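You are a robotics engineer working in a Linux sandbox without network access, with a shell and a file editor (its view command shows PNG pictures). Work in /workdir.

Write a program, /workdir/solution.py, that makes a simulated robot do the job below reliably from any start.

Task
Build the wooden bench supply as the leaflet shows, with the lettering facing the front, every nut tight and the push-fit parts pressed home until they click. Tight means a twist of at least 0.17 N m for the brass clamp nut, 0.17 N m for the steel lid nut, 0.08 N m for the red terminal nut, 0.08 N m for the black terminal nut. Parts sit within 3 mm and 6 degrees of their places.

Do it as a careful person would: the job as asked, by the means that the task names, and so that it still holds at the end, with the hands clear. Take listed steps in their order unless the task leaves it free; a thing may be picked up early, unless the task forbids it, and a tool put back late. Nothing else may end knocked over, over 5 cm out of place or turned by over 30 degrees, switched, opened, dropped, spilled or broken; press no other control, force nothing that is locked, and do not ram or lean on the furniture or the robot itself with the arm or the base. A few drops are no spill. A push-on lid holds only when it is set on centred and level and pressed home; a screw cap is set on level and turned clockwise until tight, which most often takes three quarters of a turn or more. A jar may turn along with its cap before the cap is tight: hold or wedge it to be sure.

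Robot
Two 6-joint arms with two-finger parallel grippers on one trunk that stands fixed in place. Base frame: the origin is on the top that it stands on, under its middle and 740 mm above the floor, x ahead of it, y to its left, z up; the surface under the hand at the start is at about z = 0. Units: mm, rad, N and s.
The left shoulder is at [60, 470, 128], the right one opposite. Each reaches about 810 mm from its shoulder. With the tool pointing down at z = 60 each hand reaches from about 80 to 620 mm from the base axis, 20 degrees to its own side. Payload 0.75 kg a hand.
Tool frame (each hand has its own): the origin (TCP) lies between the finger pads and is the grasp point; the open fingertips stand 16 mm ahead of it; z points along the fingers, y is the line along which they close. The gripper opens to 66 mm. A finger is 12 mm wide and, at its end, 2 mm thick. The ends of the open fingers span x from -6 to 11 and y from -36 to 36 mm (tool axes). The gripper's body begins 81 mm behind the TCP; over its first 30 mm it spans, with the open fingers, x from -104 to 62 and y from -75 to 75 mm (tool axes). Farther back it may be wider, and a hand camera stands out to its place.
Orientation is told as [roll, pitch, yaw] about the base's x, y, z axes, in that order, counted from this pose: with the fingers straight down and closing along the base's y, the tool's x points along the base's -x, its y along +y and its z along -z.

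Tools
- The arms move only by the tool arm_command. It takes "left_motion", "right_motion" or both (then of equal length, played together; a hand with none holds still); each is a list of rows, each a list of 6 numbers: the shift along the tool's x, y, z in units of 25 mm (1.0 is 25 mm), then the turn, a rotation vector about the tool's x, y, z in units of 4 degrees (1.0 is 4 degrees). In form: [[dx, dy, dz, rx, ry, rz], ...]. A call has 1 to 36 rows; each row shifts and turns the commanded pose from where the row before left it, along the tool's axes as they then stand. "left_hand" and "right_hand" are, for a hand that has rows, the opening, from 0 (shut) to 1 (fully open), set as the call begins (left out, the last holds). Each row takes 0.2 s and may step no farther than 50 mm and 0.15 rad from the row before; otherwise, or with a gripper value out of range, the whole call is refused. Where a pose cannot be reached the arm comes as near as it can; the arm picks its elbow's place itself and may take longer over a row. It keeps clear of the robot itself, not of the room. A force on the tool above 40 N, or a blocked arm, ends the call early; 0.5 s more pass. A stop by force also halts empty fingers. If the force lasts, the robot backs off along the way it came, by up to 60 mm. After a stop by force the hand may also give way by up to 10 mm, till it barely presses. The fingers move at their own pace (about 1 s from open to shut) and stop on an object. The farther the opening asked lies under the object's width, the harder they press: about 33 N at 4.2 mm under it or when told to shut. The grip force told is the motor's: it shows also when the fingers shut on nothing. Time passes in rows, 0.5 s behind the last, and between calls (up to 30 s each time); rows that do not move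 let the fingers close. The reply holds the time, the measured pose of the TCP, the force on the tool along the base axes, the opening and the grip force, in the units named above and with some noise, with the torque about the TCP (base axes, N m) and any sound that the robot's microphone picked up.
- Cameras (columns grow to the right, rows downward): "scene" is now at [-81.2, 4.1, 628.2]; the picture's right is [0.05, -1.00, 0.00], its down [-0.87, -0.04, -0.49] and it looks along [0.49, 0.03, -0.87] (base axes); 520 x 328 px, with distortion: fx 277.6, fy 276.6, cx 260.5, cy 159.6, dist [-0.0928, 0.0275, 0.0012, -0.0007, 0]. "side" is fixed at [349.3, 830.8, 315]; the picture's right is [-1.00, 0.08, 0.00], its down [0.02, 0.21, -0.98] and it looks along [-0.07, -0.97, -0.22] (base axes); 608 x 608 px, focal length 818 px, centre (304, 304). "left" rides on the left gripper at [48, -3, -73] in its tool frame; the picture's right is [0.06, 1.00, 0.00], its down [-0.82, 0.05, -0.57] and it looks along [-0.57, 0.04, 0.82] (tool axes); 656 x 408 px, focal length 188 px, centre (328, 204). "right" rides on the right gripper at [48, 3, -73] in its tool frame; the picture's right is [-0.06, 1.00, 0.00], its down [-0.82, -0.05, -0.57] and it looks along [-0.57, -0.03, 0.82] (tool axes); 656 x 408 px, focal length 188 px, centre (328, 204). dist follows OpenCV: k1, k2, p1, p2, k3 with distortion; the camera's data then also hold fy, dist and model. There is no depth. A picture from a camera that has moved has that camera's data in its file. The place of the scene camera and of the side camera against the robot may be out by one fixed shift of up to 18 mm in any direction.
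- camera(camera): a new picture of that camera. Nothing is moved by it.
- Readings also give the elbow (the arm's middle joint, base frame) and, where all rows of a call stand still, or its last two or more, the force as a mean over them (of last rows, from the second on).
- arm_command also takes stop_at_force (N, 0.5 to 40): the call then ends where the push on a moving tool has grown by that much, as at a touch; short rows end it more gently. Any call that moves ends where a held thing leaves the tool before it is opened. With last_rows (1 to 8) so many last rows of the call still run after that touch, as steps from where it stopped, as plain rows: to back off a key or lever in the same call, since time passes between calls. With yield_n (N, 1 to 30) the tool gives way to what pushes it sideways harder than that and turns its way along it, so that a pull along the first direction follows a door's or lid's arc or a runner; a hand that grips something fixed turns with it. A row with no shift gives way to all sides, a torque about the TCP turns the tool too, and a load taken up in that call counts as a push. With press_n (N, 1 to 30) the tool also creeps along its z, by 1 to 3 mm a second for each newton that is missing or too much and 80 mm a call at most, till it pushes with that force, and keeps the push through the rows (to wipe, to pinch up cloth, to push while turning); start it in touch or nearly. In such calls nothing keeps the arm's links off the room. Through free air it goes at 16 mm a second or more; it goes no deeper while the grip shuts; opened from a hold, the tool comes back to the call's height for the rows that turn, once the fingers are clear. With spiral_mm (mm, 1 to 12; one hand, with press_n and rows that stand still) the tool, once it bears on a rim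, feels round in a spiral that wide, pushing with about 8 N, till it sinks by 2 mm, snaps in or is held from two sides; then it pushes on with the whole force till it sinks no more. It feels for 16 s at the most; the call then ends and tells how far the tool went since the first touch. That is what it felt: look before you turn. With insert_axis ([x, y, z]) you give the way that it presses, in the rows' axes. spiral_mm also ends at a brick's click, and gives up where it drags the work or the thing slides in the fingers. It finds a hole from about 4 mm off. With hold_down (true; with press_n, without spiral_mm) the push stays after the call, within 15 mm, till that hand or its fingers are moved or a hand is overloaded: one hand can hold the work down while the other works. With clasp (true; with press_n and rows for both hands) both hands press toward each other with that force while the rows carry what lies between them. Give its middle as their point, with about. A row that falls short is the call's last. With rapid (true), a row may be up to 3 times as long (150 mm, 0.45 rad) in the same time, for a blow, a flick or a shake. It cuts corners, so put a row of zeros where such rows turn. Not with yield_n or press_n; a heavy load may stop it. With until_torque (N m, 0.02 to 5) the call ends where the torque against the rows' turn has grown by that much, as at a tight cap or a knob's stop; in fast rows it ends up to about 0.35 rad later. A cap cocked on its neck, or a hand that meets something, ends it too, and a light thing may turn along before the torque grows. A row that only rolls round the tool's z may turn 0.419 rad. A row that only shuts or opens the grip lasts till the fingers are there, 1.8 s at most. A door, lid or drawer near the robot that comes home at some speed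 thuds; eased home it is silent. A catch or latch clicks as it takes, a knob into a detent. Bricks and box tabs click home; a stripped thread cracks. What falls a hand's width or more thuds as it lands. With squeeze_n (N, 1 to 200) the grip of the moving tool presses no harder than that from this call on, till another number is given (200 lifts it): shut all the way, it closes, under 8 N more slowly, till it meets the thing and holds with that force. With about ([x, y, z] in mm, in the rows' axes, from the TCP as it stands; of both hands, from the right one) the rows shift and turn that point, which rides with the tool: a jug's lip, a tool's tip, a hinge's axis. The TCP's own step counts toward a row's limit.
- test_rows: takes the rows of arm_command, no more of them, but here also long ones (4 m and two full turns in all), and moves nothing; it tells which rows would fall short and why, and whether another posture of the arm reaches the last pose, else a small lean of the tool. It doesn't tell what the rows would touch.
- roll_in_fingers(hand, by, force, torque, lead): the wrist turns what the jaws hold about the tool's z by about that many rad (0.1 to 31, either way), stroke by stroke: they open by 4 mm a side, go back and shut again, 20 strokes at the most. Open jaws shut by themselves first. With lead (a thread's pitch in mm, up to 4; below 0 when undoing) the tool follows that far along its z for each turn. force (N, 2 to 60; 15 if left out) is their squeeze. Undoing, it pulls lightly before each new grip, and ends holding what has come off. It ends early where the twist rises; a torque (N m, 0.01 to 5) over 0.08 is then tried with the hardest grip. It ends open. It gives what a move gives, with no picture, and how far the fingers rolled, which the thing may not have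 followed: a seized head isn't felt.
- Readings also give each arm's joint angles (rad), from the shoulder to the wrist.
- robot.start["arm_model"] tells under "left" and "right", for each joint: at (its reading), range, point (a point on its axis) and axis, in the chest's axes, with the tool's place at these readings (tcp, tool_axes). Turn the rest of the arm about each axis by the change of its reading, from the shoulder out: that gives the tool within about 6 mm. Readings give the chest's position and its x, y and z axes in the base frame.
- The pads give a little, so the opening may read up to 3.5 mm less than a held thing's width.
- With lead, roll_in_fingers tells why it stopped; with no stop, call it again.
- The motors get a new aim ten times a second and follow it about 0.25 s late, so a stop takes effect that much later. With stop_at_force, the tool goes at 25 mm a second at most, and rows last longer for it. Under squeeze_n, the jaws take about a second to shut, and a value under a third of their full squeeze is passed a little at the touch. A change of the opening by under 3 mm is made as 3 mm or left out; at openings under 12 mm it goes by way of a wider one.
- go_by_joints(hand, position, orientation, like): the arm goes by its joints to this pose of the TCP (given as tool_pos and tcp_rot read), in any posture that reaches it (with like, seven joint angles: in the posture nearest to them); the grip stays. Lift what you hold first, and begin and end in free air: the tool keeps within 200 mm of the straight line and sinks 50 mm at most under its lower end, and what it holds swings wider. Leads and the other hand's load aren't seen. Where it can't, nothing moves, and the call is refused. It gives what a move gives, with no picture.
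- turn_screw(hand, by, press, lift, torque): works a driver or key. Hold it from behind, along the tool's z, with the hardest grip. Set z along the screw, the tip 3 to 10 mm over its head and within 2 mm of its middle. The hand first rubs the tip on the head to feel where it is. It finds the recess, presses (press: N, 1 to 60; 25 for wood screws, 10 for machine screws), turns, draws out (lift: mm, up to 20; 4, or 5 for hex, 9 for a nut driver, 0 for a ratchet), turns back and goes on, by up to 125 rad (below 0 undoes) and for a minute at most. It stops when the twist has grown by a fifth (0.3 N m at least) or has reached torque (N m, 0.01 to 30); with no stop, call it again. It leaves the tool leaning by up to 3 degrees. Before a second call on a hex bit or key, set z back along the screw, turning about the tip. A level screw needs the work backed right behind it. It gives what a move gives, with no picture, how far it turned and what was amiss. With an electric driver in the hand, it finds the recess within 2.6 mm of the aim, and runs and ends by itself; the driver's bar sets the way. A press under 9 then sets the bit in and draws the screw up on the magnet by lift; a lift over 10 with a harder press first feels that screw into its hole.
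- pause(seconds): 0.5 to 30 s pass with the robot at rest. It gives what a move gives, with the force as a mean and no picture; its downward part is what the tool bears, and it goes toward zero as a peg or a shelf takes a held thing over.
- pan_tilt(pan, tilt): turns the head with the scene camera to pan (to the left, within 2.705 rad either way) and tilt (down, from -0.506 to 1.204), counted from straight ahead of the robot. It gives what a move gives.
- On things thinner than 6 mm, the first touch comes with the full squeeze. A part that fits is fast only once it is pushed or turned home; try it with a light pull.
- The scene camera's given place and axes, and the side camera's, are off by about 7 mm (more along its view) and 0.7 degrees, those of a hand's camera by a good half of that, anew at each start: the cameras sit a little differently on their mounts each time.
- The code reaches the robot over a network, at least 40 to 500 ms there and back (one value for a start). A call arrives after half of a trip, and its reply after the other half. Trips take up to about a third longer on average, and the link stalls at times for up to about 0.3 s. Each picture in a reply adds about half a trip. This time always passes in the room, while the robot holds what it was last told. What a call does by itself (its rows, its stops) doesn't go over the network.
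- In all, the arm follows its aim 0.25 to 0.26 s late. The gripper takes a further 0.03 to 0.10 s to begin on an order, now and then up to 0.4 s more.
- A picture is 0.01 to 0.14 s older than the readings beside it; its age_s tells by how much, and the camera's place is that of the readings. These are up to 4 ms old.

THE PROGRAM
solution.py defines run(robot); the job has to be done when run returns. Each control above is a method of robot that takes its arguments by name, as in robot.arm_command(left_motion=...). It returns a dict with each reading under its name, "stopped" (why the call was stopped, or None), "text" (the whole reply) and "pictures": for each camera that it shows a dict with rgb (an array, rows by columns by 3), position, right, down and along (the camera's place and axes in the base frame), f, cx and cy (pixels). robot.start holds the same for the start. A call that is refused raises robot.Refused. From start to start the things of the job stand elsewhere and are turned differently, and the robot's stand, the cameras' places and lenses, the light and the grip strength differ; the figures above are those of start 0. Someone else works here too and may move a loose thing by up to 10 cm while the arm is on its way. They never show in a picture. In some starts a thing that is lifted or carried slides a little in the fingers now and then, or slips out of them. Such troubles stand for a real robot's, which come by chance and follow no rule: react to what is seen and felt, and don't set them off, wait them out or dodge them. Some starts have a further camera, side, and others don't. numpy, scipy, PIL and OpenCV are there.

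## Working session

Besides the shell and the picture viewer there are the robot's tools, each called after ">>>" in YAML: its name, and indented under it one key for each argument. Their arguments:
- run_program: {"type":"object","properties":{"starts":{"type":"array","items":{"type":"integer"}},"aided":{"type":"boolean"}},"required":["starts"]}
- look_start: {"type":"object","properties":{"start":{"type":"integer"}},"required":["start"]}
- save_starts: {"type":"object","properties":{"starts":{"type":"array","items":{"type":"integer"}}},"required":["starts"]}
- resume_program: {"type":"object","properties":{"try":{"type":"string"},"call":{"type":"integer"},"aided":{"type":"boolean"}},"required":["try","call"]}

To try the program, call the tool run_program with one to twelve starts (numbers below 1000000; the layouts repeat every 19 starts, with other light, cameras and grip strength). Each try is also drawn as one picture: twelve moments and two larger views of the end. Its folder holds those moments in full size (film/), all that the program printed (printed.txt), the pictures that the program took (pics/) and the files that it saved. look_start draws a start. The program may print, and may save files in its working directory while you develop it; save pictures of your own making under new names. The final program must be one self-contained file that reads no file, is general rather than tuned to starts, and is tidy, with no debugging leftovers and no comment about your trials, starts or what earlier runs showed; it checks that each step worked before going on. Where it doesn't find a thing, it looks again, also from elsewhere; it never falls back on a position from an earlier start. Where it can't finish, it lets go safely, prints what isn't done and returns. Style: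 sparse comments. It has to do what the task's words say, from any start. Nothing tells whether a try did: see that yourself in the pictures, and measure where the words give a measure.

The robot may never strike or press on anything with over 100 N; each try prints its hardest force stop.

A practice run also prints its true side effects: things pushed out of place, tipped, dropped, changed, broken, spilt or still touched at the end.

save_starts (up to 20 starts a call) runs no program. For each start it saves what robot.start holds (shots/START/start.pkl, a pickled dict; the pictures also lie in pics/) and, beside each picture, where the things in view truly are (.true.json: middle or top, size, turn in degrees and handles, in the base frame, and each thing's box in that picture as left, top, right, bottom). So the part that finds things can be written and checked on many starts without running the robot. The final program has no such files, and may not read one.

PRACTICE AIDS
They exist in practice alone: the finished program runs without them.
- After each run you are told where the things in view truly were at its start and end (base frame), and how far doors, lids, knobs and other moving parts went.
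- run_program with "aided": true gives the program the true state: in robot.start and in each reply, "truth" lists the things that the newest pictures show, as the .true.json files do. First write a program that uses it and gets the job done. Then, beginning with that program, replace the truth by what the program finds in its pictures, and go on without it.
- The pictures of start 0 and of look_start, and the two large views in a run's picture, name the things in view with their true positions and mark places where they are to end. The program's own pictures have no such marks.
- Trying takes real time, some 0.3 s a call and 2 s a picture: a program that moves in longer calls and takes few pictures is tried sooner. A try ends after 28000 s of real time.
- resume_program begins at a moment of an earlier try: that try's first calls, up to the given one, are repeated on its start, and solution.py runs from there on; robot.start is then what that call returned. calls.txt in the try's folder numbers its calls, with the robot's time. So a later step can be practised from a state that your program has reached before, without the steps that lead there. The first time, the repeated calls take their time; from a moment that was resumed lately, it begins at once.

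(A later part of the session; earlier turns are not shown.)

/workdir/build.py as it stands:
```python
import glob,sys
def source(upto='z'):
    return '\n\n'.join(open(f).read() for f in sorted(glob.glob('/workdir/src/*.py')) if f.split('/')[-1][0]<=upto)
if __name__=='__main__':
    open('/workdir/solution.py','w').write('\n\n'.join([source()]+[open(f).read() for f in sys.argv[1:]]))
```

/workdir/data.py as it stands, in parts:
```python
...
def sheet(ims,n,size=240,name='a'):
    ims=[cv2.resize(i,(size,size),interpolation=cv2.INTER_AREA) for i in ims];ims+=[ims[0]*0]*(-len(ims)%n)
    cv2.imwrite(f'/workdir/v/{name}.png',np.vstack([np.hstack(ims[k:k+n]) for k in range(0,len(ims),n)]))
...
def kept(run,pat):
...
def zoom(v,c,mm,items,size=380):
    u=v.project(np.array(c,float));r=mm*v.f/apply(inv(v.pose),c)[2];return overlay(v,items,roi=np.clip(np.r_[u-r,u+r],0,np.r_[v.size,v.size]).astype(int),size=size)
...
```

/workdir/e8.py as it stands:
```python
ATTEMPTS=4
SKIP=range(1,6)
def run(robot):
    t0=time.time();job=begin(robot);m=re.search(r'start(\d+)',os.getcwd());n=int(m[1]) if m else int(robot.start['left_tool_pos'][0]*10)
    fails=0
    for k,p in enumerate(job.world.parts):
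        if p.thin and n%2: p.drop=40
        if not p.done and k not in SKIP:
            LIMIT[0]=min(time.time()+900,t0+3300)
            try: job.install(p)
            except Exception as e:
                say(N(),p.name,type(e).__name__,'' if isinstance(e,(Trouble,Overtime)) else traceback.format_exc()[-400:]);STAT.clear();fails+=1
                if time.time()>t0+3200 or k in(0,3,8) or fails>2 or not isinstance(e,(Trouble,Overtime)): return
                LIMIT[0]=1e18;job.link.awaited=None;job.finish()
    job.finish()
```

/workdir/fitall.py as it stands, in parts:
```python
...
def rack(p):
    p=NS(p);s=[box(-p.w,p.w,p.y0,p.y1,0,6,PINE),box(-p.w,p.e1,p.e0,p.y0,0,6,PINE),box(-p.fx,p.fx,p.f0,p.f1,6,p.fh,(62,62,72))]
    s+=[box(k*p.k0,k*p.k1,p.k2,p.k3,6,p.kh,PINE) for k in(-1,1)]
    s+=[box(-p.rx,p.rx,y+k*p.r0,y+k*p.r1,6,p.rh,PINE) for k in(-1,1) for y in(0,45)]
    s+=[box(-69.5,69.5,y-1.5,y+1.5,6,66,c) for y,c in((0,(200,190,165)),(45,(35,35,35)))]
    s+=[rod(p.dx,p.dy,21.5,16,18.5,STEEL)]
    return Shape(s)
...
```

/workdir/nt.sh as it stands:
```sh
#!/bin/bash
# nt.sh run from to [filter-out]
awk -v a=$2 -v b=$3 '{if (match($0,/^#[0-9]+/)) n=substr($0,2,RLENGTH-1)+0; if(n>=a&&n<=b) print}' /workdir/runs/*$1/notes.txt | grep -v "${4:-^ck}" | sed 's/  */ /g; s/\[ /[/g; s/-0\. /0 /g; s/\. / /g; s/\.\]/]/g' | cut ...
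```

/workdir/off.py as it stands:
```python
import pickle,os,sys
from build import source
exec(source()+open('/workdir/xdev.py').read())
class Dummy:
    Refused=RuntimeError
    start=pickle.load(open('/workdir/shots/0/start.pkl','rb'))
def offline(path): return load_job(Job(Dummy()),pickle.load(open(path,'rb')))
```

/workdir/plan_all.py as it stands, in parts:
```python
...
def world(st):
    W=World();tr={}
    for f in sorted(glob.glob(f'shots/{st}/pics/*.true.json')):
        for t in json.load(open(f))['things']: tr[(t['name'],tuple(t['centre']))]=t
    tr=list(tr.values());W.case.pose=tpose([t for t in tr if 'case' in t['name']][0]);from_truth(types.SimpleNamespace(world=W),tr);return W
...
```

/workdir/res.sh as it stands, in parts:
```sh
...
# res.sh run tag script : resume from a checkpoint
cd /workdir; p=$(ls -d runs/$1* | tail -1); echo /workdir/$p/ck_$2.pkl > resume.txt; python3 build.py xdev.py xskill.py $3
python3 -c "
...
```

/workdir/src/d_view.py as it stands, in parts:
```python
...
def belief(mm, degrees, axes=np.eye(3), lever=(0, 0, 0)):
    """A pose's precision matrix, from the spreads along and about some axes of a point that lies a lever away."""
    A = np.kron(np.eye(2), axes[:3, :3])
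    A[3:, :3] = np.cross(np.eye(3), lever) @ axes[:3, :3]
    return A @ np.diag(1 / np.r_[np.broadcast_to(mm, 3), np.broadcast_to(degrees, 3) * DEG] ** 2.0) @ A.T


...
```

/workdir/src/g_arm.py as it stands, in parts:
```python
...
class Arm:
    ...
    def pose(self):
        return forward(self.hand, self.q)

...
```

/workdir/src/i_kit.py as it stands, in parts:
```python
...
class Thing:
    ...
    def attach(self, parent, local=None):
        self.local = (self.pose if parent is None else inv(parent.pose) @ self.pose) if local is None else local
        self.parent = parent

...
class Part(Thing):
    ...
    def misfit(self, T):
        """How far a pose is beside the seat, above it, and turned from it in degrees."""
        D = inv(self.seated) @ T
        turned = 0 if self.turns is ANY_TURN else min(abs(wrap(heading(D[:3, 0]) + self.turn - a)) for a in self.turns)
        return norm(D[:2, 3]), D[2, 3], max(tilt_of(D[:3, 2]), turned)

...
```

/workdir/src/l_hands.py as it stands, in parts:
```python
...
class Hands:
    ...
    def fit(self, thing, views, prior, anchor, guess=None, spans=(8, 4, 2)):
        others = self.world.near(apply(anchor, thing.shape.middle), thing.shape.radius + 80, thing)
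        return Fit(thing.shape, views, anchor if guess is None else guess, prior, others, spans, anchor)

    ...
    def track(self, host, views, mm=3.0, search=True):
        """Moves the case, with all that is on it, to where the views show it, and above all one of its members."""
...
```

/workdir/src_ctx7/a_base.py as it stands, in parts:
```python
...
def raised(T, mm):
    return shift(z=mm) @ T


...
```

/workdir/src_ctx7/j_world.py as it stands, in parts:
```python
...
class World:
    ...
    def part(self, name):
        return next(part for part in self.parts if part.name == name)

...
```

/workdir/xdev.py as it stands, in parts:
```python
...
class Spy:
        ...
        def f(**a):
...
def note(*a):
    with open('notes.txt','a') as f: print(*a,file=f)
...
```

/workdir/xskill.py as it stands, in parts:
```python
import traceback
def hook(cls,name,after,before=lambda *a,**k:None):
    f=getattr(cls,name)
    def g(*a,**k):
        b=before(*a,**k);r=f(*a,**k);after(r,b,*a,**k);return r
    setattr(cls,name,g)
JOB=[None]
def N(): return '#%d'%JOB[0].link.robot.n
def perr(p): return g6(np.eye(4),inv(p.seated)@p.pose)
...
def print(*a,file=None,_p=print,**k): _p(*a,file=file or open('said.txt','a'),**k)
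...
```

>>> run_program:
  starts: [50,51,52,53,54,55]
  aided: true

```text
start 50: the program ran to its end; ended at 222 s after 135 calls; force stops 0; side effects: ws toroid is still touched; ws toroid does not stay where it was left; picture: runs/033_start50/film.png
truly, at the start (base frame, mm): plywood supply case middle [355.0, 51.0, 46.0], turned -95.0 degrees; ring transformer middle [215.0, 128.0, 15.0], turned -78.0 degrees; steel clamp disc middle [272.0, 311.0, 18.0], turned -90.0 degrees; green regulator board middle [175.0, 240.0, 8.0], turned 118.0 degrees; cream front panel middle [482.0, 282.0, 36.0], turned -90.0 degrees; black back panel middle [527.0, 282.0, 36.0], turned -90.0 degrees; plywood supply lid middle [397.0, -172.0, 17.0], turned -86.0 degrees; brass clamp nut middle [287.0, 176.0, 8.0], turned -108.0 degrees; blue smoothing capacitor middle [622.0, 215.0, 11.0], turned 120.0 degrees; finned heat sink middle [593.0, 279.0, 9.0], turned 32.0 degrees; steel lid nut middle [487.0, 88.0, 8.0], turned -67.0 degrees; steel lid nut middle [514.0, -17.0, 8.0], turned 62.0 degrees; black panel voltmeter middle [123.0, -283.0, 12.0], turned 179.0 degrees; red rocker switch middle [480.0, -307.0, 8.0], turned -128.0 degrees; blue charging outlet middle [326.0, -294.0, 8.0], turned 77.0 degrees; white voltage knob middle [81.0, -128.0, 9.0], turned 51.0 degrees
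truly, at the end (base frame, mm): plywood supply case middle [347.0, 33.0, 46.0], turned -101.0 degrees; ring transformer middle [387.0, 19.0, 88.0], turned -90.0 degrees; steel clamp disc middle [272.0, 311.0, 18.0], turned -90.0 degrees; green regulator board middle [175.0, 240.0, 8.0], turned 118.0 degrees; cream front panel middle [482.0, 282.0, 36.0], turned -90.0 degrees; black back panel middle [527.0, 282.0, 36.0], turned -90.0 degrees; plywood supply lid middle [397.0, -172.0, 17.0], turned -86.0 degrees; brass clamp nut middle [287.0, 176.0, 8.0], turned -108.0 degrees; blue smoothing capacitor middle [622.0, 215.0, 11.0], turned 120.0 degrees; finned heat sink middle [593.0, 279.0, 9.0], turned 32.0 degrees; steel lid nut middle [487.0, 88.0, 8.0], turned -67.0 degrees; steel lid nut middle [514.0, -17.0, 8.0], turned 62.0 degrees; black panel voltmeter middle [123.0, -283.0, 12.0], turned 179.0 degrees; red rocker switch middle [480.0, -307.0, 8.0], turned -128.0 degrees; blue charging outlet middle [326.0, -294.0, 8.0], turned 77.0 degrees; white voltage knob middle [81.0, -128.0, 9.0], turned 51.0 degrees
#135 transformer TypeError %.0f %.0f %.0f yaw %s tilt %s'%(*d,'-' if p.turns is ANY_TURN else round(wrap(t['yaw']-c[0]['yaw'])),t['tilt'])+(' h%.0f'%np.diff(t['foot_top_z'])[0])*p.thin
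                                                                                                                                 ~~~~~~~~~~~~~~~~~~~~~~~~~~~~~~~~~~~~~~^~~~~~~
TypeError: can't multiply sequence by non-int of type 'numpy.bool'

start 51: the program ran to its end; ended at 258 s after 123 calls; force stops 0; side effects: ws toroid is still touched; picture: runs/033_start51/film.png
truly, at the start (base frame, mm): plywood supply case middle [249.0, -5.0, 46.0], turned -95.0 degrees; ring transformer middle [48.0, 103.0, 15.0], turned -171.0 degrees; steel clamp disc middle [223.0, 221.0, 18.0], turned -90.0 degrees; green regulator board middle [247.0, 243.0, 25.0], turned -1.0 degrees; cream front panel middle [433.0, 194.0, 36.0], turned -90.0 degrees; black back panel middle [478.0, 194.0, 36.0], turned -90.0 degrees; plywood supply lid middle [348.0, -276.0, 17.0], turned -64.0 degrees; brass clamp nut middle [370.0, 12.0, 8.0], turned -91.0 degrees; blue smoothing capacitor middle [121.0, 219.0, 11.0], turned 61.0 degrees; finned heat sink middle [389.0, 298.0, 9.0], turned 49.0 degrees; steel lid nut middle [394.0, 55.0, 8.0], turned 14.0 degrees; steel lid nut middle [406.0, -30.0, 8.0], turned 156.0 degrees; black panel voltmeter middle [87.0, -241.0, 12.0], turned 76.0 degrees; red rocker switch middle [475.0, -90.0, 8.0], turned -77.0 degrees; blue charging outlet middle [117.0, -38.0, 8.0], turned 82.0 degrees; white voltage knob middle [114.0, -142.0, 9.0], turned -36.0 degrees
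truly, at the end (base frame, mm): plywood supply case middle [249.0, -5.0, 46.0], turned -95.0 degrees; ring transformer middle [288.0, -11.0, 85.0], turned -161.0 degrees; steel clamp disc middle [223.0, 221.0, 18.0], turned -90.0 degrees; green regulator board middle [247.0, 243.0, 25.0], turned -1.0 degrees; cream front panel middle [433.0, 194.0, 36.0], turned -90.0 degrees; black back panel middle [478.0, 194.0, 36.0], turned -90.0 degrees; plywood supply lid middle [348.0, -276.0, 17.0], turned -64.0 degrees; brass clamp nut middle [370.0, 12.0, 8.0], turned -91.0 degrees; blue smoothing capacitor middle [121.0, 219.0, 11.0], turned 61.0 degrees; finned heat sink middle [389.0, 298.0, 9.0], turned 49.0 degrees; steel lid nut middle [394.0, 55.0, 8.0], turned 14.0 degrees; steel lid nut middle [406.0, -30.0, 8.0], turned 156.0 degrees; black panel voltmeter middle [87.0, -241.0, 12.0], turned 76.0 degrees; red rocker switch middle [475.0, -90.0, 8.0], turned -77.0 degrees; blue charging outlet middle [117.0, -38.0, 8.0], turned 82.0 degrees; white voltage knob middle [114.0, -142.0, 9.0], turned -36.0 degrees
#123 transformer TypeError %.0f %.0f %.0f yaw %s tilt %s'%(*d,'-' if p.turns is ANY_TURN else round(wrap(t['yaw']-c[0]['yaw'])),t['tilt'])+(' h%.0f'%np.diff(t['foot_top_z'])[0])*p.thin
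                                                                                                                                 ~~~~~~~~~~~~~~~~~~~~~~~~~~~~~~~~~~~~~~^~~~~~~
TypeError: can't multiply sequence by non-int of type 'numpy.bool'

start 52: the program ran to its end; ended at 243 s after 144 calls; force stops 0; side effects: ws toroid is still touched; picture: runs/033_start52/film.png
truly, at the start (base frame, mm): plywood supply case middle [319.0, -47.0, 46.0], turned -89.0 degrees; ring transformer middle [92.0, 65.0, 15.0], turned 101.0 degrees; steel clamp disc middle [278.0, 173.0, 18.0], turned -88.0 degrees; green regulator board middle [366.0, 157.0, 24.0], turned 171.0 degrees; cream front panel middle [489.0, 153.0, 36.0], turned -88.0 degrees; black back panel middle [534.0, 155.0, 36.0], turned -88.0 degrees; plywood supply lid middle [415.0, -243.0, 17.0], turned 95.0 degrees; brass clamp nut middle [320.0, 57.0, 8.0], turned -89.0 degrees; blue smoothing capacitor middle [331.0, 247.0, 11.0], turned 72.0 degrees; finned heat sink middle [507.0, -22.0, 9.0], turned 131.0 degrees; steel lid nut middle [447.0, -23.0, 8.0], turned -66.0 degrees; steel lid nut middle [496.0, -111.0, 8.0], turned 19.0 degrees; black panel voltmeter middle [444.0, -387.0, 12.0], turned 152.0 degrees; red rocker switch middle [177.0, -116.0, 8.0], turned 163.0 degrees; blue charging outlet middle [257.0, -192.0, 8.0], turned -30.0 degrees; white voltage knob middle [220.0, -431.0, 9.0], turned -85.0 degrees
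truly, at the end (base frame, mm): plywood supply case middle [300.0, -36.0, 46.0], turned -87.0 degrees; ring transformer middle [339.0, -35.0, 91.0], turned 88.0 degrees; steel clamp disc middle [278.0, 173.0, 18.0], turned -88.0 degrees; green regulator board middle [366.0, 157.0, 24.0], turned 171.0 degrees; cream front panel middle [489.0, 153.0, 36.0], turned -88.0 degrees; black back panel middle [534.0, 155.0, 36.0], turned -88.0 degrees; plywood supply lid middle [415.0, -243.0, 17.0], turned 95.0 degrees; brass clamp nut middle [320.0, 57.0, 8.0], turned -89.0 degrees; blue smoothing capacitor middle [331.0, 247.0, 11.0], turned 72.0 degrees; finned heat sink middle [507.0, -22.0, 9.0], turned 131.0 degrees; steel lid nut middle [447.0, -23.0, 8.0], turned -66.0 degrees; steel lid nut middle [496.0, -111.0, 8.0], turned 19.0 degrees; black panel voltmeter middle [444.0, -387.0, 12.0], turned 152.0 degrees; red rocker switch middle [177.0, -116.0, 8.0], turned 163.0 degrees; blue charging outlet middle [257.0, -192.0, 8.0], turned -30.0 degrees; white voltage knob middle [220.0, -431.0, 9.0], turned -85.0 degrees
#144 transformer TypeError %.0f %.0f %.0f yaw %s tilt %s'%(*d,'-' if p.turns is ANY_TURN else round(wrap(t['yaw']-c[0]['yaw'])),t['tilt'])+(' h%.0f'%np.diff(t['foot_top_z'])[0])*p.thin
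                                                                                                                                 ~~~~~~~~~~~~~~~~~~~~~~~~~~~~~~~~~~~~~~^~~~~~~
TypeError: can't multiply sequence by non-int of type 'numpy.bool'

start 53: the program ran to its end; ended at 240 s after 122 calls; force stops 0; side effects: ws toroid is still touched; picture: runs/033_start53/film.png
truly, at the start (base frame, mm): plywood supply case middle [312.0, 49.0, 46.0], turned -96.0 degrees; ring transformer middle [168.0, 66.0, 15.0], turned -78.0 degrees; steel clamp disc middle [289.0, 277.0, 18.0], turned -87.0 degrees; green regulator board middle [292.0, 350.0, 8.0], turned -21.0 degrees; cream front panel middle [500.0, 259.0, 36.0], turned -87.0 degrees; black back panel middle [545.0, 261.0, 36.0], turned -87.0 degrees; plywood supply lid middle [473.0, -217.0, 17.0], turned -92.0 degrees; brass clamp nut middle [348.0, 161.0, 8.0], turned -90.0 degrees; blue smoothing capacitor middle [386.0, 356.0, 11.0], turned 0.0 degrees; finned heat sink middle [184.0, 217.0, 9.0], turned 138.0 degrees; steel lid nut middle [452.0, 107.0, 8.0], turned 39.0 degrees; steel lid nut middle [442.0, -104.0, 8.0], turned 21.0 degrees; black panel voltmeter middle [233.0, -336.0, 12.0], turned 21.0 degrees; red rocker switch middle [299.0, -223.0, 8.0], turned -180.0 degrees; blue charging outlet middle [173.0, -14.0, 8.0], turned 120.0 degrees; white voltage knob middle [332.0, -146.0, 9.0], turned 87.0 degrees
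truly, at the end (base frame, mm): plywood supply case middle [312.0, 49.0, 46.0], turned -96.0 degrees; ring transformer middle [355.0, 43.0, 90.0], turned -70.0 degrees; steel clamp disc middle [289.0, 277.0, 18.0], turned -87.0 degrees; green regulator board middle [292.0, 350.0, 8.0], turned -21.0 degrees; cream front panel middle [500.0, 259.0, 36.0], turned -87.0 degrees; black back panel middle [545.0, 261.0, 36.0], turned -87.0 degrees; plywood supply lid middle [473.0, -217.0, 17.0], turned -92.0 degrees; brass clamp nut middle [348.0, 161.0, 8.0], turned -90.0 degrees; blue smoothing capacitor middle [386.0, 356.0, 11.0], turned 0.0 degrees; finned heat sink middle [184.0, 217.0, 9.0], turned 138.0 degrees; steel lid nut middle [452.0, 107.0, 8.0], turned 39.0 degrees; steel lid nut middle [442.0, -104.0, 8.0], turned 21.0 degrees; black panel voltmeter middle [233.0, -336.0, 12.0], turned 21.0 degrees; red rocker switch middle [299.0, -223.0, 8.0], turned -180.0 degrees; blue charging outlet middle [173.0, -14.0, 8.0], turned 120.0 degrees; white voltage knob middle [332.0, -146.0, 9.0], turned 87.0 degrees
#122 transformer TypeError %.0f %.0f %.0f yaw %s tilt %s'%(*d,'-' if p.turns is ANY_TURN else round(wrap(t['yaw']-c[0]['yaw'])),t['tilt'])+(' h%.0f'%np.diff(t['foot_top_z'])[0])*p.thin
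                                                                                                                                 ~~~~~~~~~~~~~~~~~~~~~~~~~~~~~~~~~~~~~~^~~~~~~
TypeError: can't multiply sequence by non-int of type 'numpy.bool'

start 54: the program ran to its end; ended at 238 s after 132 calls; force stops 0; side effects: ws toroid is still touched; picture: runs/033_start54/film.png
truly, at the start (base frame, mm): plywood supply case middle [296.0, -12.0, 46.0], turned -88.0 degrees; ring transformer middle [148.0, 286.0, 15.0], turned -91.0 degrees; steel clamp disc middle [223.0, 221.0, 18.0], turned -90.0 degrees; green regulator board middle [553.0, 250.0, 8.0], turned 43.0 degrees; cream front panel middle [433.0, 193.0, 36.0], turned -90.0 degrees; black back panel middle [478.0, 193.0, 36.0], turned -90.0 degrees; plywood supply lid middle [384.0, -369.0, 17.0], turned -107.0 degrees; brass clamp nut middle [308.0, 103.0, 8.0], turned -83.0 degrees; blue smoothing capacitor middle [337.0, 175.0, 17.0], turned 70.0 degrees; finned heat sink middle [308.0, -143.0, 9.0], turned 106.0 degrees; steel lid nut middle [443.0, 28.0, 8.0], turned -139.0 degrees; steel lid nut middle [415.0, -27.0, 8.0], turned -109.0 degrees; black panel voltmeter middle [441.0, -123.0, 12.0], turned 162.0 degrees; red rocker switch middle [74.0, -68.0, 8.0], turned -76.0 degrees; blue charging outlet middle [134.0, -81.0, 8.0], turned -152.0 degrees; white voltage knob middle [306.0, -198.0, 9.0], turned -67.0 degrees
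truly, at the end (base frame, mm): plywood supply case middle [296.0, -12.0, 46.0], turned -88.0 degrees; ring transformer middle [337.0, -11.0, 85.0], turned -73.0 degrees; steel clamp disc middle [223.0, 221.0, 18.0], turned -90.0 degrees; green regulator board middle [553.0, 250.0, 8.0], turned 43.0 degrees; cream front panel middle [433.0, 193.0, 36.0], turned -90.0 degrees; black back panel middle [478.0, 193.0, 36.0], turned -90.0 degrees; plywood supply lid middle [384.0, -369.0, 17.0], turned -107.0 degrees; brass clamp nut middle [308.0, 103.0, 8.0], turned -83.0 degrees; blue smoothing capacitor middle [337.0, 175.0, 17.0], turned 70.0 degrees; finned heat sink middle [308.0, -143.0, 9.0], turned 106.0 degrees; steel lid nut middle [443.0, 28.0, 8.0], turned -139.0 degrees; steel lid nut middle [415.0, -27.0, 8.0], turned -109.0 degrees; black panel voltmeter middle [441.0, -123.0, 12.0], turned 162.0 degrees; red rocker switch middle [74.0, -68.0, 8.0], turned -76.0 degrees; blue charging outlet middle [134.0, -81.0, 8.0], turned -152.0 degrees; white voltage knob middle [306.0, -198.0, 9.0], turned -67.0 degrees
#132 transformer TypeError %.0f %.0f %.0f yaw %s tilt %s'%(*d,'-' if p.turns is ANY_TURN else round(wrap(t['yaw']-c[0]['yaw'])),t['tilt'])+(' h%.0f'%np.diff(t['foot_top_z'])[0])*p.thin
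                                                                                                                                 ~~~~~~~~~~~~~~~~~~~~~~~~~~~~~~~~~~~~~~^~~~~~~
TypeError: can't multiply sequence by non-int of type 'numpy.bool'

start 55: the program ran to its end; ended at 248 s after 152 calls; force stops 0; side effects: ws toroid is still touched; ws toroid does not stay where it was left; picture: runs/033_start55/film.png
truly, at the start (base frame, mm): plywood supply case middle [326.0, 30.0, 46.0], turned -81.0 degrees; ring transformer middle [218.0, 173.0, 15.0], turned -109.0 degrees; steel clamp disc middle [273.0, 271.0, 18.0], turned -90.0 degrees; green regulator board middle [329.0, 364.0, 8.0], turned 136.0 degrees; cream front panel middle [483.0, 244.0, 36.0], turned -90.0 degrees; black back panel middle [528.0, 244.0, 36.0], turned -90.0 degrees; plywood supply lid middle [443.0, -164.0, 17.0], turned -90.0 degrees; brass clamp nut middle [376.0, 149.0, 8.0], turned -88.0 degrees; blue smoothing capacitor middle [398.0, 322.0, 11.0], turned 95.0 degrees; finned heat sink middle [451.0, 230.0, 15.0], turned -5.0 degrees; steel lid nut middle [462.0, 109.0, 8.0], turned 24.0 degrees; steel lid nut middle [525.0, -16.0, 8.0], turned 62.0 degrees; black panel voltmeter middle [279.0, -326.0, 12.0], turned 149.0 degrees; red rocker switch middle [219.0, -162.0, 8.0], turned -31.0 degrees; blue charging outlet middle [529.0, 41.0, 8.0], turned -127.0 degrees; white voltage knob middle [112.0, -218.0, 9.0], turned 31.0 degrees
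truly, at the end (base frame, mm): plywood supply case middle [324.0, 17.0, 46.0], turned -79.0 degrees; ring transformer middle [367.0, 25.0, 90.0], turned -94.0 degrees; steel clamp disc middle [273.0, 271.0, 18.0], turned -90.0 degrees; green regulator board middle [329.0, 364.0, 8.0], turned 136.0 degrees; cream front panel middle [483.0, 244.0, 36.0], turned -90.0 degrees; black back panel middle [528.0, 244.0, 36.0], turned -90.0 degrees; plywood supply lid middle [443.0, -164.0, 17.0], turned -90.0 degrees; brass clamp nut middle [376.0, 149.0, 8.0], turned -88.0 degrees; blue smoothing capacitor middle [398.0, 322.0, 11.0], turned 95.0 degrees; finned heat sink middle [451.0, 230.0, 15.0], turned -5.0 degrees; steel lid nut middle [462.0, 109.0, 8.0], turned 24.0 degrees; steel lid nut middle [525.0, -16.0, 8.0], turned 62.0 degrees; black panel voltmeter middle [279.0, -326.0, 12.0], turned 149.0 degrees; red rocker switch middle [219.0, -162.0, 8.0], turned -31.0 degrees; blue charging outlet middle [529.0, 41.0, 8.0], turned -127.0 degrees; white voltage knob middle [112.0, -218.0, 9.0], turned 31.0 degrees
#152 transformer TypeError %.0f %.0f %.0f yaw %s tilt %s'%(*d,'-' if p.turns is ANY_TURN else round(wrap(t['yaw']-c[0]['yaw'])),t['tilt'])+(' h%.0f'%np.diff(t['foot_top_z'])[0])*p.thin
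                                                                                                                                 ~~~~~~~~~~~~~~~~~~~~~~~~~~~~~~~~~~~~~~^~~~~~~
TypeError: can't multiply sequence by non-int of type 'numpy.bool'
```

```bash
cd /workdir && cat > t.py <<'E'
s=open('xskill.py').read()
s=s.replace("""        b=before(*a,**k);r=f(*a,**k);after(r,b,*a,**k);return r""","""        b=safe(before,*a,**k);r=f(*a,**k);safe(after,r,b,*a,**k);return r""")
s=s.replace("def hook(cls","""def safe(f,*a,**k):
    try: return f(*a,**k)
    except Overtime: raise
    except Exception: note('HOOK',traceback.format_exc()[-300:])
def hook(cls""")
s=s.replace("*p.thin","*int(p.thin)")
open('xskill.py','w').write(s)
s=open('e8.py').read()
s=s.replace(" or not isinstance(e,(Trouble,Overtime)): return",": return")
open('e8.py','w').write(s)
E
python3 t.py; python3 build.py xdev.py xskill.py e8.py && python3 -c "import solution"
```

```text
(no output)
```

>>> run_program:
  starts: [50,53]
  aided: true

```text
start 50: the program ran to its end; ended at 3096 s after 2318 calls; force stops 0; side effects: ws black is still touched; picture: runs/034_start50/film.png
truly, at the start (base frame, mm): plywood supply case middle [355.0, 51.0, 46.0], turned -95.0 degrees; ring transformer middle [215.0, 128.0, 15.0], turned -78.0 degrees; steel clamp disc middle [272.0, 311.0, 18.0], turned -90.0 degrees; green regulator board middle [175.0, 240.0, 8.0], turned 118.0 degrees; cream front panel middle [482.0, 282.0, 36.0], turned -90.0 degrees; black back panel middle [527.0, 282.0, 36.0], turned -90.0 degrees; plywood supply lid middle [397.0, -172.0, 17.0], turned -86.0 degrees; brass clamp nut middle [287.0, 176.0, 8.0], turned -108.0 degrees; blue smoothing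 capacitor middle [622.0, 215.0, 11.0], turned 120.0 degrees; finned heat sink middle [593.0, 279.0, 9.0], turned 32.0 degrees; steel lid nut middle [487.0, 88.0, 8.0], turned -67.0 degrees; steel lid nut middle [514.0, -17.0, 8.0], turned 62.0 degrees; black panel voltmeter middle [123.0, -283.0, 12.0], turned 179.0 degrees; red rocker switch middle [480.0, -307.0, 8.0], turned -128.0 degrees; blue charging outlet middle [326.0, -294.0, 8.0], turned 77.0 degrees; white voltage knob middle [81.0, -128.0, 9.0], turned 51.0 degrees
truly, at the end (base frame, mm): plywood supply case middle [378.0, 388.0, 54.0], turned 174.0 degrees; ring transformer middle [374.0, 345.0, 40.0], turned -146.0 degrees; steel clamp disc middle [283.0, 320.0, 16.0], turned -67.0 degrees; green regulator board middle [176.0, 241.0, 8.0], turned 120.0 degrees; cream front panel middle [387.0, 466.0, 43.0], turned 174.0 degrees; black back panel middle [370.0, 309.0, 58.0], turned 174.0 degrees; plywood supply lid middle [378.0, 392.0, 97.0], turned 174.0 degrees; brass clamp nut middle [287.0, 176.0, 8.0], turned -108.0 degrees; blue smoothing capacitor middle [622.0, 215.0, 11.0], turned 120.0 degrees; finned heat sink middle [593.0, 279.0, 9.0], turned 32.0 degrees; steel lid nut middle [165.0, 57.0, 8.0], turned -111.0 degrees; steel lid nut middle [425.0, 325.0, 101.0], turned 170.0 degrees; black panel voltmeter middle [415.0, 399.0, 84.0], turned 174.0 degrees; red rocker switch middle [336.0, 407.0, 84.0], turned 174.0 degrees; blue charging outlet middle [372.0, 404.0, 84.0], turned -6.0 degrees; white voltage knob middle [81.0, -128.0, 9.0], turned 51.0 degrees
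#1619 lid nut Trouble 
#2274 red nut Overtime 
#2318 black nut Overtime

start 53: the program ran to its end; ended at 437 s after 233 calls; force stops 0; side effects: none; picture: runs/034_start53/film.png
truly, at the start (base frame, mm): plywood supply case middle [312.0, 49.0, 46.0], turned -96.0 degrees; ring transformer middle [168.0, 66.0, 15.0], turned -78.0 degrees; steel clamp disc middle [289.0, 277.0, 18.0], turned -87.0 degrees; green regulator board middle [292.0, 350.0, 8.0], turned -21.0 degrees; cream front panel middle [500.0, 259.0, 36.0], turned -87.0 degrees; black back panel middle [545.0, 261.0, 36.0], turned -87.0 degrees; plywood supply lid middle [473.0, -217.0, 17.0], turned -92.0 degrees; brass clamp nut middle [348.0, 161.0, 8.0], turned -90.0 degrees; blue smoothing capacitor middle [386.0, 356.0, 11.0], turned 0.0 degrees; finned heat sink middle [184.0, 217.0, 9.0], turned 138.0 degrees; steel lid nut middle [452.0, 107.0, 8.0], turned 39.0 degrees; steel lid nut middle [442.0, -104.0, 8.0], turned 21.0 degrees; black panel voltmeter middle [233.0, -336.0, 12.0], turned 21.0 degrees; red rocker switch middle [299.0, -223.0, 8.0], turned -180.0 degrees; blue charging outlet middle [173.0, -14.0, 8.0], turned 120.0 degrees; white voltage knob middle [332.0, -146.0, 9.0], turned 87.0 degrees
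truly, at the end (base frame, mm): plywood supply case middle [307.0, 54.0, 46.0], turned -94.0 degrees; ring transformer middle [348.0, 51.0, 28.0], turned -65.0 degrees; steel clamp disc middle [289.0, 277.0, 18.0], turned -87.0 degrees; green regulator board middle [292.0, 350.0, 8.0], turned -21.0 degrees; cream front panel middle [500.0, 259.0, 36.0], turned -87.0 degrees; black back panel middle [545.0, 261.0, 36.0], turned -87.0 degrees; plywood supply lid middle [473.0, -217.0, 17.0], turned -92.0 degrees; brass clamp nut middle [348.0, 161.0, 8.0], turned -90.0 degrees; blue smoothing capacitor middle [386.0, 356.0, 11.0], turned 0.0 degrees; finned heat sink middle [184.0, 217.0, 9.0], turned 138.0 degrees; steel lid nut middle [452.0, 107.0, 8.0], turned 39.0 degrees; steel lid nut middle [442.0, -104.0, 8.0], turned 21.0 degrees; black panel voltmeter middle [233.0, -336.0, 12.0], turned 21.0 degrees; red rocker switch middle [299.0, -223.0, 8.0], turned -180.0 degrees; blue charging outlet middle [173.0, -14.0, 8.0], turned 120.0 degrees; white voltage knob middle [332.0, -146.0, 9.0], turned 87.0 degrees
#233 transformer Trouble
```

```bash
cd /workdir; for r in 50 53; do echo == $r; cat runs/034_start$r/sum.txt | cut -c1-130; done; ./nt.sh 034_start53 120 240 "^ck\|hold\|track" | head -40
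```

```text
== 50
#164 transformer TROUBLE the transformer is not on its seat
#218 transformer  true -0 -0 -0 yaw - tilt 0 155s fetch2 probe2 find1
#243 back panel TROUBLE no grip was found for the back panel
#328 back panel TROUBLE the left arm was stopped on its way
#397 back panel  true -0 -0 0 yaw 1 tilt 0 h60 227s fetch2 find1 press3
#480 front panel  true -0 0 0 yaw 0 tilt 0 h60 134s press1
#547 lid  true -1 -0 0 yaw 0 tilt 0 82s
#711 lid nut  true 0 -0 0 yaw - tilt 0 437s fetch2 put_down1 probe2 stroke8
#962 lid nut TROUBLE the lid nut could not be taken
#1217 lid nut TROUBLE the lid nut could not be taken
#1354 lid nut TROUBLE the lid nut slipped out of the fingers
#1617 lid nut TROUBLE the lid nut could not be taken
#1738 outlet snap true -0 -0 1 yaw -180 tilt 0 120s fetch5 put_down3 find1
#1801 voltmeter snap true -1 -1 1 yaw 0 tilt 0 97s fetch2 put_down1
#1849 switch TROUBLE the right arm cannot reach [317.  -0. 121.]
#1869 switch snap true -0 0 -0 yaw 1 tilt 0 106s fetch2 put_down1
#1999 red nut TROUBLE the red nut slipped out of the fingers
#2136 red nut TROUBLE the red nut slipped out of the fingers
== 53
#141 transformer TROUBLE the transformer is not on its seat
#159 transformer TROUBLE the transformer is not on its seat
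#177 transformer TROUBLE the transformer is not on its seat
#231 transformer TROUBLE the transformer is not on its seat
#124 close_in(4) [0 0.2 46.4 -0.1 -0.3 -0.1]
#125 dip 4.9 2 [0.1 0.5 38.6] [-2 4 -2] 
 seen [0.8 0.5 38.5 0.7 0.4 -0.1] true 1 0 38 yaw - tilt 1
#131 dip 6.0 5 1.2 [1.6 -4.3 15.8] [0 0 13] 
 seen [0.6 -1.1 16.8 7.3 2.1 0.1] true 4 2 16 yaw - tilt 8
#134 dip 6.0 8 2 [-1.2 3 0.6] [0 -1 6] 
#134 lower done
#141 TROUBLE the transformer is not on its seat
#154 find done
#159 TROUBLE the transformer is not on its seat
#172 find done
#177 TROUBLE the transformer is not on its seat
#190 find done
#195 measure transformer True 0.40 [0.5 0.2 -0.3 0.2 -1.1 0 ]
 ! case moved [-5 4 1] by call 204
#205 fetch transformer left True lean 2 [0.7 -0.6 0.9 0.6 0.3 -0.1]
#209 presented [2.2 -2 56.7 0.4 0.5 -0.5] true 2 2 56 yaw - tilt 1
#214 close_in(4) [0.8 -0.5 47 -0.7 -0.4 0 ]
#215 dip 5.5 2 [0.7 0.5 39.9] [-1 3 -2] 
#216 dip 0.5 2.5 2.5 [0.2 2.5 33.5] [-3 5 -4] 
 seen [0.1 2.6 33.6 1 0.1 0.1] true -2 0 33 yaw - tilt 1
#221 dip 6.0 5 1.2 [1 -4.2 17.5] [-2 2 10] 
 seen [0.4 -2.5 17.6 3.3 1.1 -0.5] true 4 2 17 yaw - tilt 3
#224 dip 6.0 8 2 [-0.6 2.1 1 ] [-2 3 0] 
#224 lower done
#231 TROUBLE the transformer is not on its seat
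```

```bash
cd /workdir && cat > t.py <<'E'
from off import *
from data import kept,zoom,sheet,explain
def job_at(run,pat,ck):
    d=kept(run,pat)[0];job=offline(f'runs/{run}/ck_{ck}.pkl')
    for t,T in zip(job.world.things,d['poses']):
        if T is not None and not t.done: t.parent=None;t.local=T
    return job,d
ims=[]
for run,pat in(('034_start53','0141'),('034_start53','0159'),('034_start50','0164')):
    job,d=job_at(run,pat,'prep');p=job.world.parts[0];p.attach(p.host);V=d['views']
    F=job.track(p.host,V,2.0,search=False);print('track',F.score,F.count)
    prior = belief((1.5, 1.5, 3), (2, 2, 0.1))
    for z in(0,3,6,12,24,36,42):
        f=job.fit(p,V,prior,raised(p.seated,z),spans=(6,3,2));print(z,'%.2f %d'%(f.score,f.count),np.array(p.misfit(f.pose)),end=';')
    print();ims+=[zoom(v,p.middle,70,[(p.shape,p.seated)]) for v in V]
sheet(ims,3,330)
E
python3 t.py
```

```text
track 0.42856264596672666 1196.1999999999998
0 0.13 521 [1.06 1.72 0.08];3 0.14 507 [1.04 1.73 0.04];6 0.14 513 [1.08 1.76 0.09];12 0.05 519 [1.62 4.51 1.92];24 0.02 579 [ 1.23 23.29  2.42];36 0.01 566 [ 0.33 35.69  0.82];42 0.01 563 [ 0.56 41.3   0.8 ];
track 0.5009752421401543 1162.1999999999998
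0 0.13 494 [0.56 1.37 0.74];3 0.12 502 [0.68 1.44 0.65];6 0.12 489 [0.58 1.38 0.58];12 0.12 496 [0.74 1.61 0.78];24 0.02 566 [ 1.01 23.24  3.09];36 0.01 552 [ 0.69 35.28  1.47];42 0.01 550 [ 0.99 42.53  1.95];
track 0.22928994345991663 1230.3999999999999
0 0.16 365 [4.37 2.6  2.46];3 0.16 366 [4.4  2.59 2.44];6 0.16 363 [4.32 3.21 2.08];12 0.04 355 [0.39 1.78 2.02];24 0.02 412 [ 1.12 21.91  1.14];36 0.02 434 [ 2.45 34.22  1.48];42 0.02 453 [ 1.18 40.96  1.44];
```

View /workdir/v/a.png

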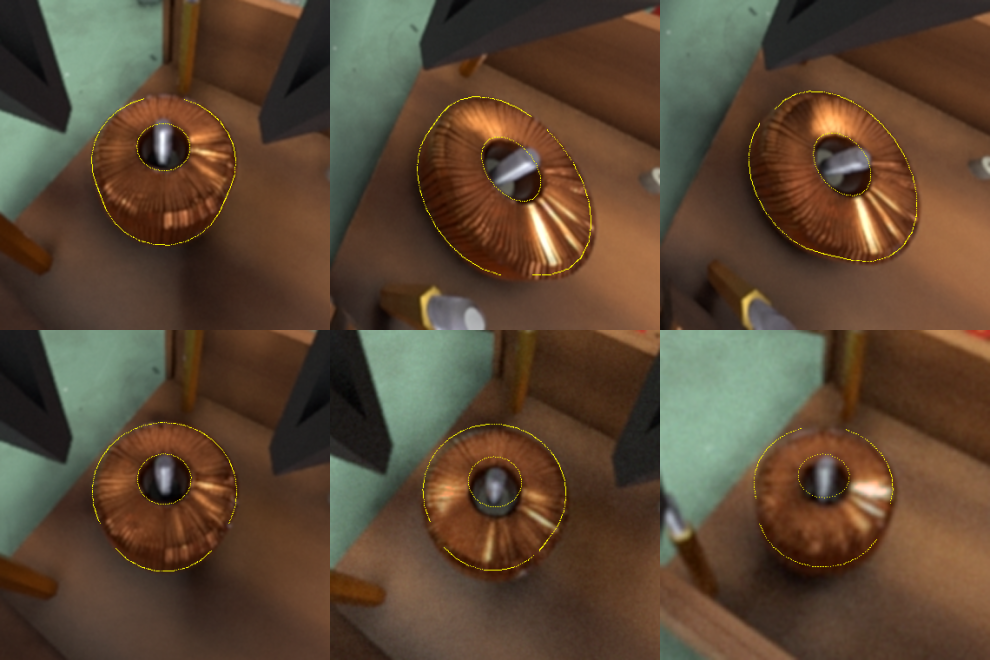

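```bash
cd /workdir && ./nt.sh 034_start50 218 480 "^ck\|dip -5\|track" | head -100
```

```text
#218 inspect 0.18 [0.5 0.4 0.9 0.2 -0.7 0 ] true -0 -0 -0 yaw - tilt 0
== #218 transformer true -0 -0 -0 yaw - tilt 0 155s fetch2 probe2 find1
 ! case moved [0 -2 1] by call 233
#243 measure back panel True 0.50 [-9.2 -1.6 -11.9 -0.6 -0.6 -1 ]
#243 fetch back panel left False lean 6 
#243 TROUBLE no grip was found for the back panel
#256 find done
 ! case moved [-2 0 1] by call 271
#281 measure back panel True 0.53 [-1.6 0.5 2.2 0.3 -0.1 -0.7]
#293 hold 0.44 [0 -1.2 0 0.7 0 -0.3] 1.8
#293 fetch back panel left True lean 6 [-0.6 -1.2 0.2 0.7 -0.3 -0.3]
#295 hold 0.42 [0 -0.1 0 0.1 0 0 ] 1.8
#297 hold 0.52 [0 -0.4 0 0.4 0 -0.1] 1.8
#300 hold 0.64 [0.1 0.8 -2.8 -1.1 -0.2 0.4] 1.8
#300 presented [-2.7 6.2 78.2 0.6 -0.4 0.5] true -3 5 78 yaw 1 tilt 1 h62
#309 close_in(8) [0.9 0.4 62.7 0.2 -0.6 0.1]
#310 dip 5.2 2 [0.7 0 58.3] [-5 5 1] 
#311 dip 0.5 2.5 2.5 [0.3 0.5 54.8] [-4 4 1] 
#312 hold 0.43 [0.1 -0.1 0 0.4 0 0.5] 1.9
#313 hold 0.62 [0 0.5 0.5 -0.8 -0.1 0.1] 1.9
 seen [0.5 0.7 54.7 -0.3 -0.7 0 ] true 1 -0 54 yaw 0 tilt 1 h61
#315 dip 6.0 5 1.2 [-0.7 -0.8 40.1] [0 0 3] 
 ! case moved [-1 3 1] by call 317
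#317 dip 6.0 5 1.2 [-3.4 -3 21.7] [4 -3 5] 
#318 dip 5.7 2 0 [-3.3 -2.9 19.8] [1 1 6] 
#319 dip 3.8 4 0 [-3.4 -3.2 17.4] [3 -2 7] 
#320 dip 1.4 5 1.2 [-3.7 -2.2 10.4] [4 -5 5] 
#320 lower done
#327 inspect 0.44 [-0.8 0.6 13.8 0.5 -1.6 0.1] true 1 -0 10 yaw 0 tilt 1 h61
#328 ! stopped in row 7 (left hand): the arm was blocked (hand on the other arm); the commanded pose is now the measured
#328 TROUBLE the left arm was stopped on its way
#338 inspect 0.42 [1.5 0.7 10.2 0.2 -3.7 0 ] true 1 -0 10 yaw 0 tilt 1 h61
#347 lower done
#354 inspect 0.43 [2 0.9 9.9 1.1 -4.1 0.1] true 0 -0 10 yaw 0 tilt 0 h61
#360 inspect 0.56 [0.1 0 10.2 -0.2 -0.1 0.1] true 0 -0 10 yaw 0 tilt 0 h61
#368 dip 8.0 5 0 [403.2 -9.2 94 ] [-6 -8 6] 
#369 dip 2.0 10 0 [403.3 -8.9 90.4] [-8 -11 12] 
#371 press done
#375 inspect 0.54 [-0.6 0.1 4 -0.2 1.3 0.1] true 0 -0 4 yaw 0 tilt 1 h62
#381 inspect 0.37 [-0.3 1.1 5.9 1.1 1.6 0.1] true 0 -0 4 yaw 0 tilt 1 h62
#388 dip 8.0 5 0 [424.9 70.8 88.6] [2 -2 8] 
#389 dip 0.2 10 0 [425.1 70.3 88.3] [1 -1 14] 
#390 dip 0.0 13 1 [425.7 69.1 88.1] [-6 6 16] 
#391 dip 0.0 18 0 [425.9 68.8 88 ] [-5 5 25] 
 ! case moved [1 1 -2] by call 393
#393 press done
#397 inspect 0.41 [-0.8 0.7 1.3 0.7 0.6 0.3] true -0 -0 0 yaw 1 tilt 0 h60
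== #397 back panel true -0 -0 0 yaw 1 tilt 0 h60 227s fetch2 find1 press3
 ! case moved [-2 -2 2] by call 411
#421 measure front panel True 0.65 [-5.1 1 -5.4 -0.2 2 -0.1]
#431 hold 0.52 [0 0.1 0 -0.8 0 -0.2] 1.8
#431 fetch front panel left True lean 1 [0.6 0.1 -0.4 -0.8 0.1 -0.2]
#433 hold 0.49 [0 0 0 0 0 -0.1] 1.8
#435 hold 0.47 [0 0 0 0 0 -0] 1.8
#439 hold 0.66 [1 0.4 -2.6 -0.4 0.1 0.2] 1.8
#439 presented [-3.1 1.2 79.2 1.4 0.5 0.4] true -2 0 79 yaw 1 tilt 1 h61
#443 close_in(3) [0.6 -0.3 62.4 0.3 -0.7 -0.2]
#444 dip 4.9 2 [-0.1 0.4 58.3] [-1 0 4] 
#445 dip 0.5 2.5 2.5 [-0.6 0.3 55.5] [-2 5 2] 
#446 dip 2.0 5 0 [-0.6 0.1 51.8] [-2 1 6] 
#447 hold 0.45 [0 -0.1 0 0.3 0 0 ] 1.8
#448 hold 0.66 [0.2 0.2 1.1 -0.5 0.3 -0.1] 1.8
 seen [-0.2 0.8 51.8 -0.7 0.8 0.1] true -0 0 51 yaw 0 tilt 2 h62
#450 dip 6.0 5 1.2 [-2.2 -0.5 36.4] [0 2 2] 
 ! case moved [-1 2 -1] by call 454
#454 dip 6.0 5 1.2 [-4.3 -1.5 10.3] [0 0 1] 
#454 lower done
#461 inspect 0.50 [-0.4 -1.2 9.2 -0.7 1.2 0 ] true -1 0 10 yaw 0 tilt 1 h62
#467 inspect 0.62 [-0.8 -0.1 11.1 -0.1 1.1 0.2] true -1 0 10 yaw 0 tilt 1 h62
#472 dip 8.0 5 0 [264.5 94.9 93.8] [-2 3 6] 
#473 dip 2.0 10 0 [264.3 94.6 88.8] [-3 4 10] 
#474 dip 0.6 13 1 [264.9 93.4 88.2] [-4 2 18] 
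#476 press done
#480 inspect 0.65 [-0.4 -0.2 0.6 -0.2 0.3 0.2] true -0 0 0 yaw 0 tilt 0 h60
== #480 front panel true -0 0 0 yaw 0 tilt 0 h60 134s press1
```

```bash
cd /workdir && cat > t.py <<'E'
from off import *
from data import kept,zoom,sheet,explain
ims=[]
for run in('034_start50','032_start39','032_start41','032_start47'):
  for d in kept(run,'measure_*panel')[:3]:
    W=d['W'];p=W.part('back panel' if 'back' in d['file'] else 'front panel');t=[t for t in d['truth'] if p.name in t['name']][0];R=W.rack.pose@p.racked
    print(run[-2:],d['file'][:18],'before',d['before'][:3,3],'after',p.pose[:3,3],'racked',R[:3,3],'true',t['centre'])
    if run[-2:]=='50': ims+=[zoom(v,p.middle,90,[(p.shape,p.pose)]) for v in d['views']]
sheet(ims,3,330)
E
python3 t.py
```

```text
50 0243_measure_back_ before [538.19 290.26  -0.28] after [529.04 288.62 -12.22] racked [528.65 289.42   4.48] true [527.0, 282.0, 36.0]
50 0281_measure_back_ before [530.4  288.     2.31] after [528.85 288.53   4.5 ] racked [528.65 289.42   4.48] true [527.0, 282.0, 36.0]
50 0421_measure_front before [485.79 286.45   8.59] after [480.68 287.42   3.14] racked [483.66 288.87   4.96] true [479.0, 282.0, 36.0]
39 0150_measure_back_ before [450.77 252.2    7.31] after [449.88 251.32   6.38] racked [449.7  252.19   5.31] true [444.0, 259.0, 36.0]
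39 0227_measure_back_ before [309.54  57.39  18.81] after [306.42  59.02  16.97] racked [449.7  252.19   5.31] true [298.0, 66.0, 71.0]
39 0337_measure_front before [405.19 251.27   7.61] after [403.98 250.55   7.08] racked [404.71 251.34   5.53] true [399.0, 257.0, 36.0]
41 0192_measure_back_ before [539.02 266.84   4.22] after [535.05 267.58   5.58] racked [533.65 267.66   4.51] true [531.0, 272.0, 36.0]
41 0263_measure_front before [490.3  268.86   5.18] after [486.72 269.69   3.63] racked [488.69 269.57   4.72] true [483.0, 274.0, 36.0]
41 0352_measure_front before [252.74  36.23  31.72] after [249.81  31.63  35.88] racked [488.69 269.57   4.72] true [252.0, 33.0, 71.0]
47 0143_measure_back_ before [440.59 191.49   6.09] after [439.61 191.29   5.75] racked [439.59 191.03   5.31] true [435.0, 193.0, 36.0]
47 0183_measure_front before [395.2  190.38   6.93] after [388.   190.65   5.8 ] racked [394.6  190.01   5.58] true [383.0, 192.0, 36.0]
```

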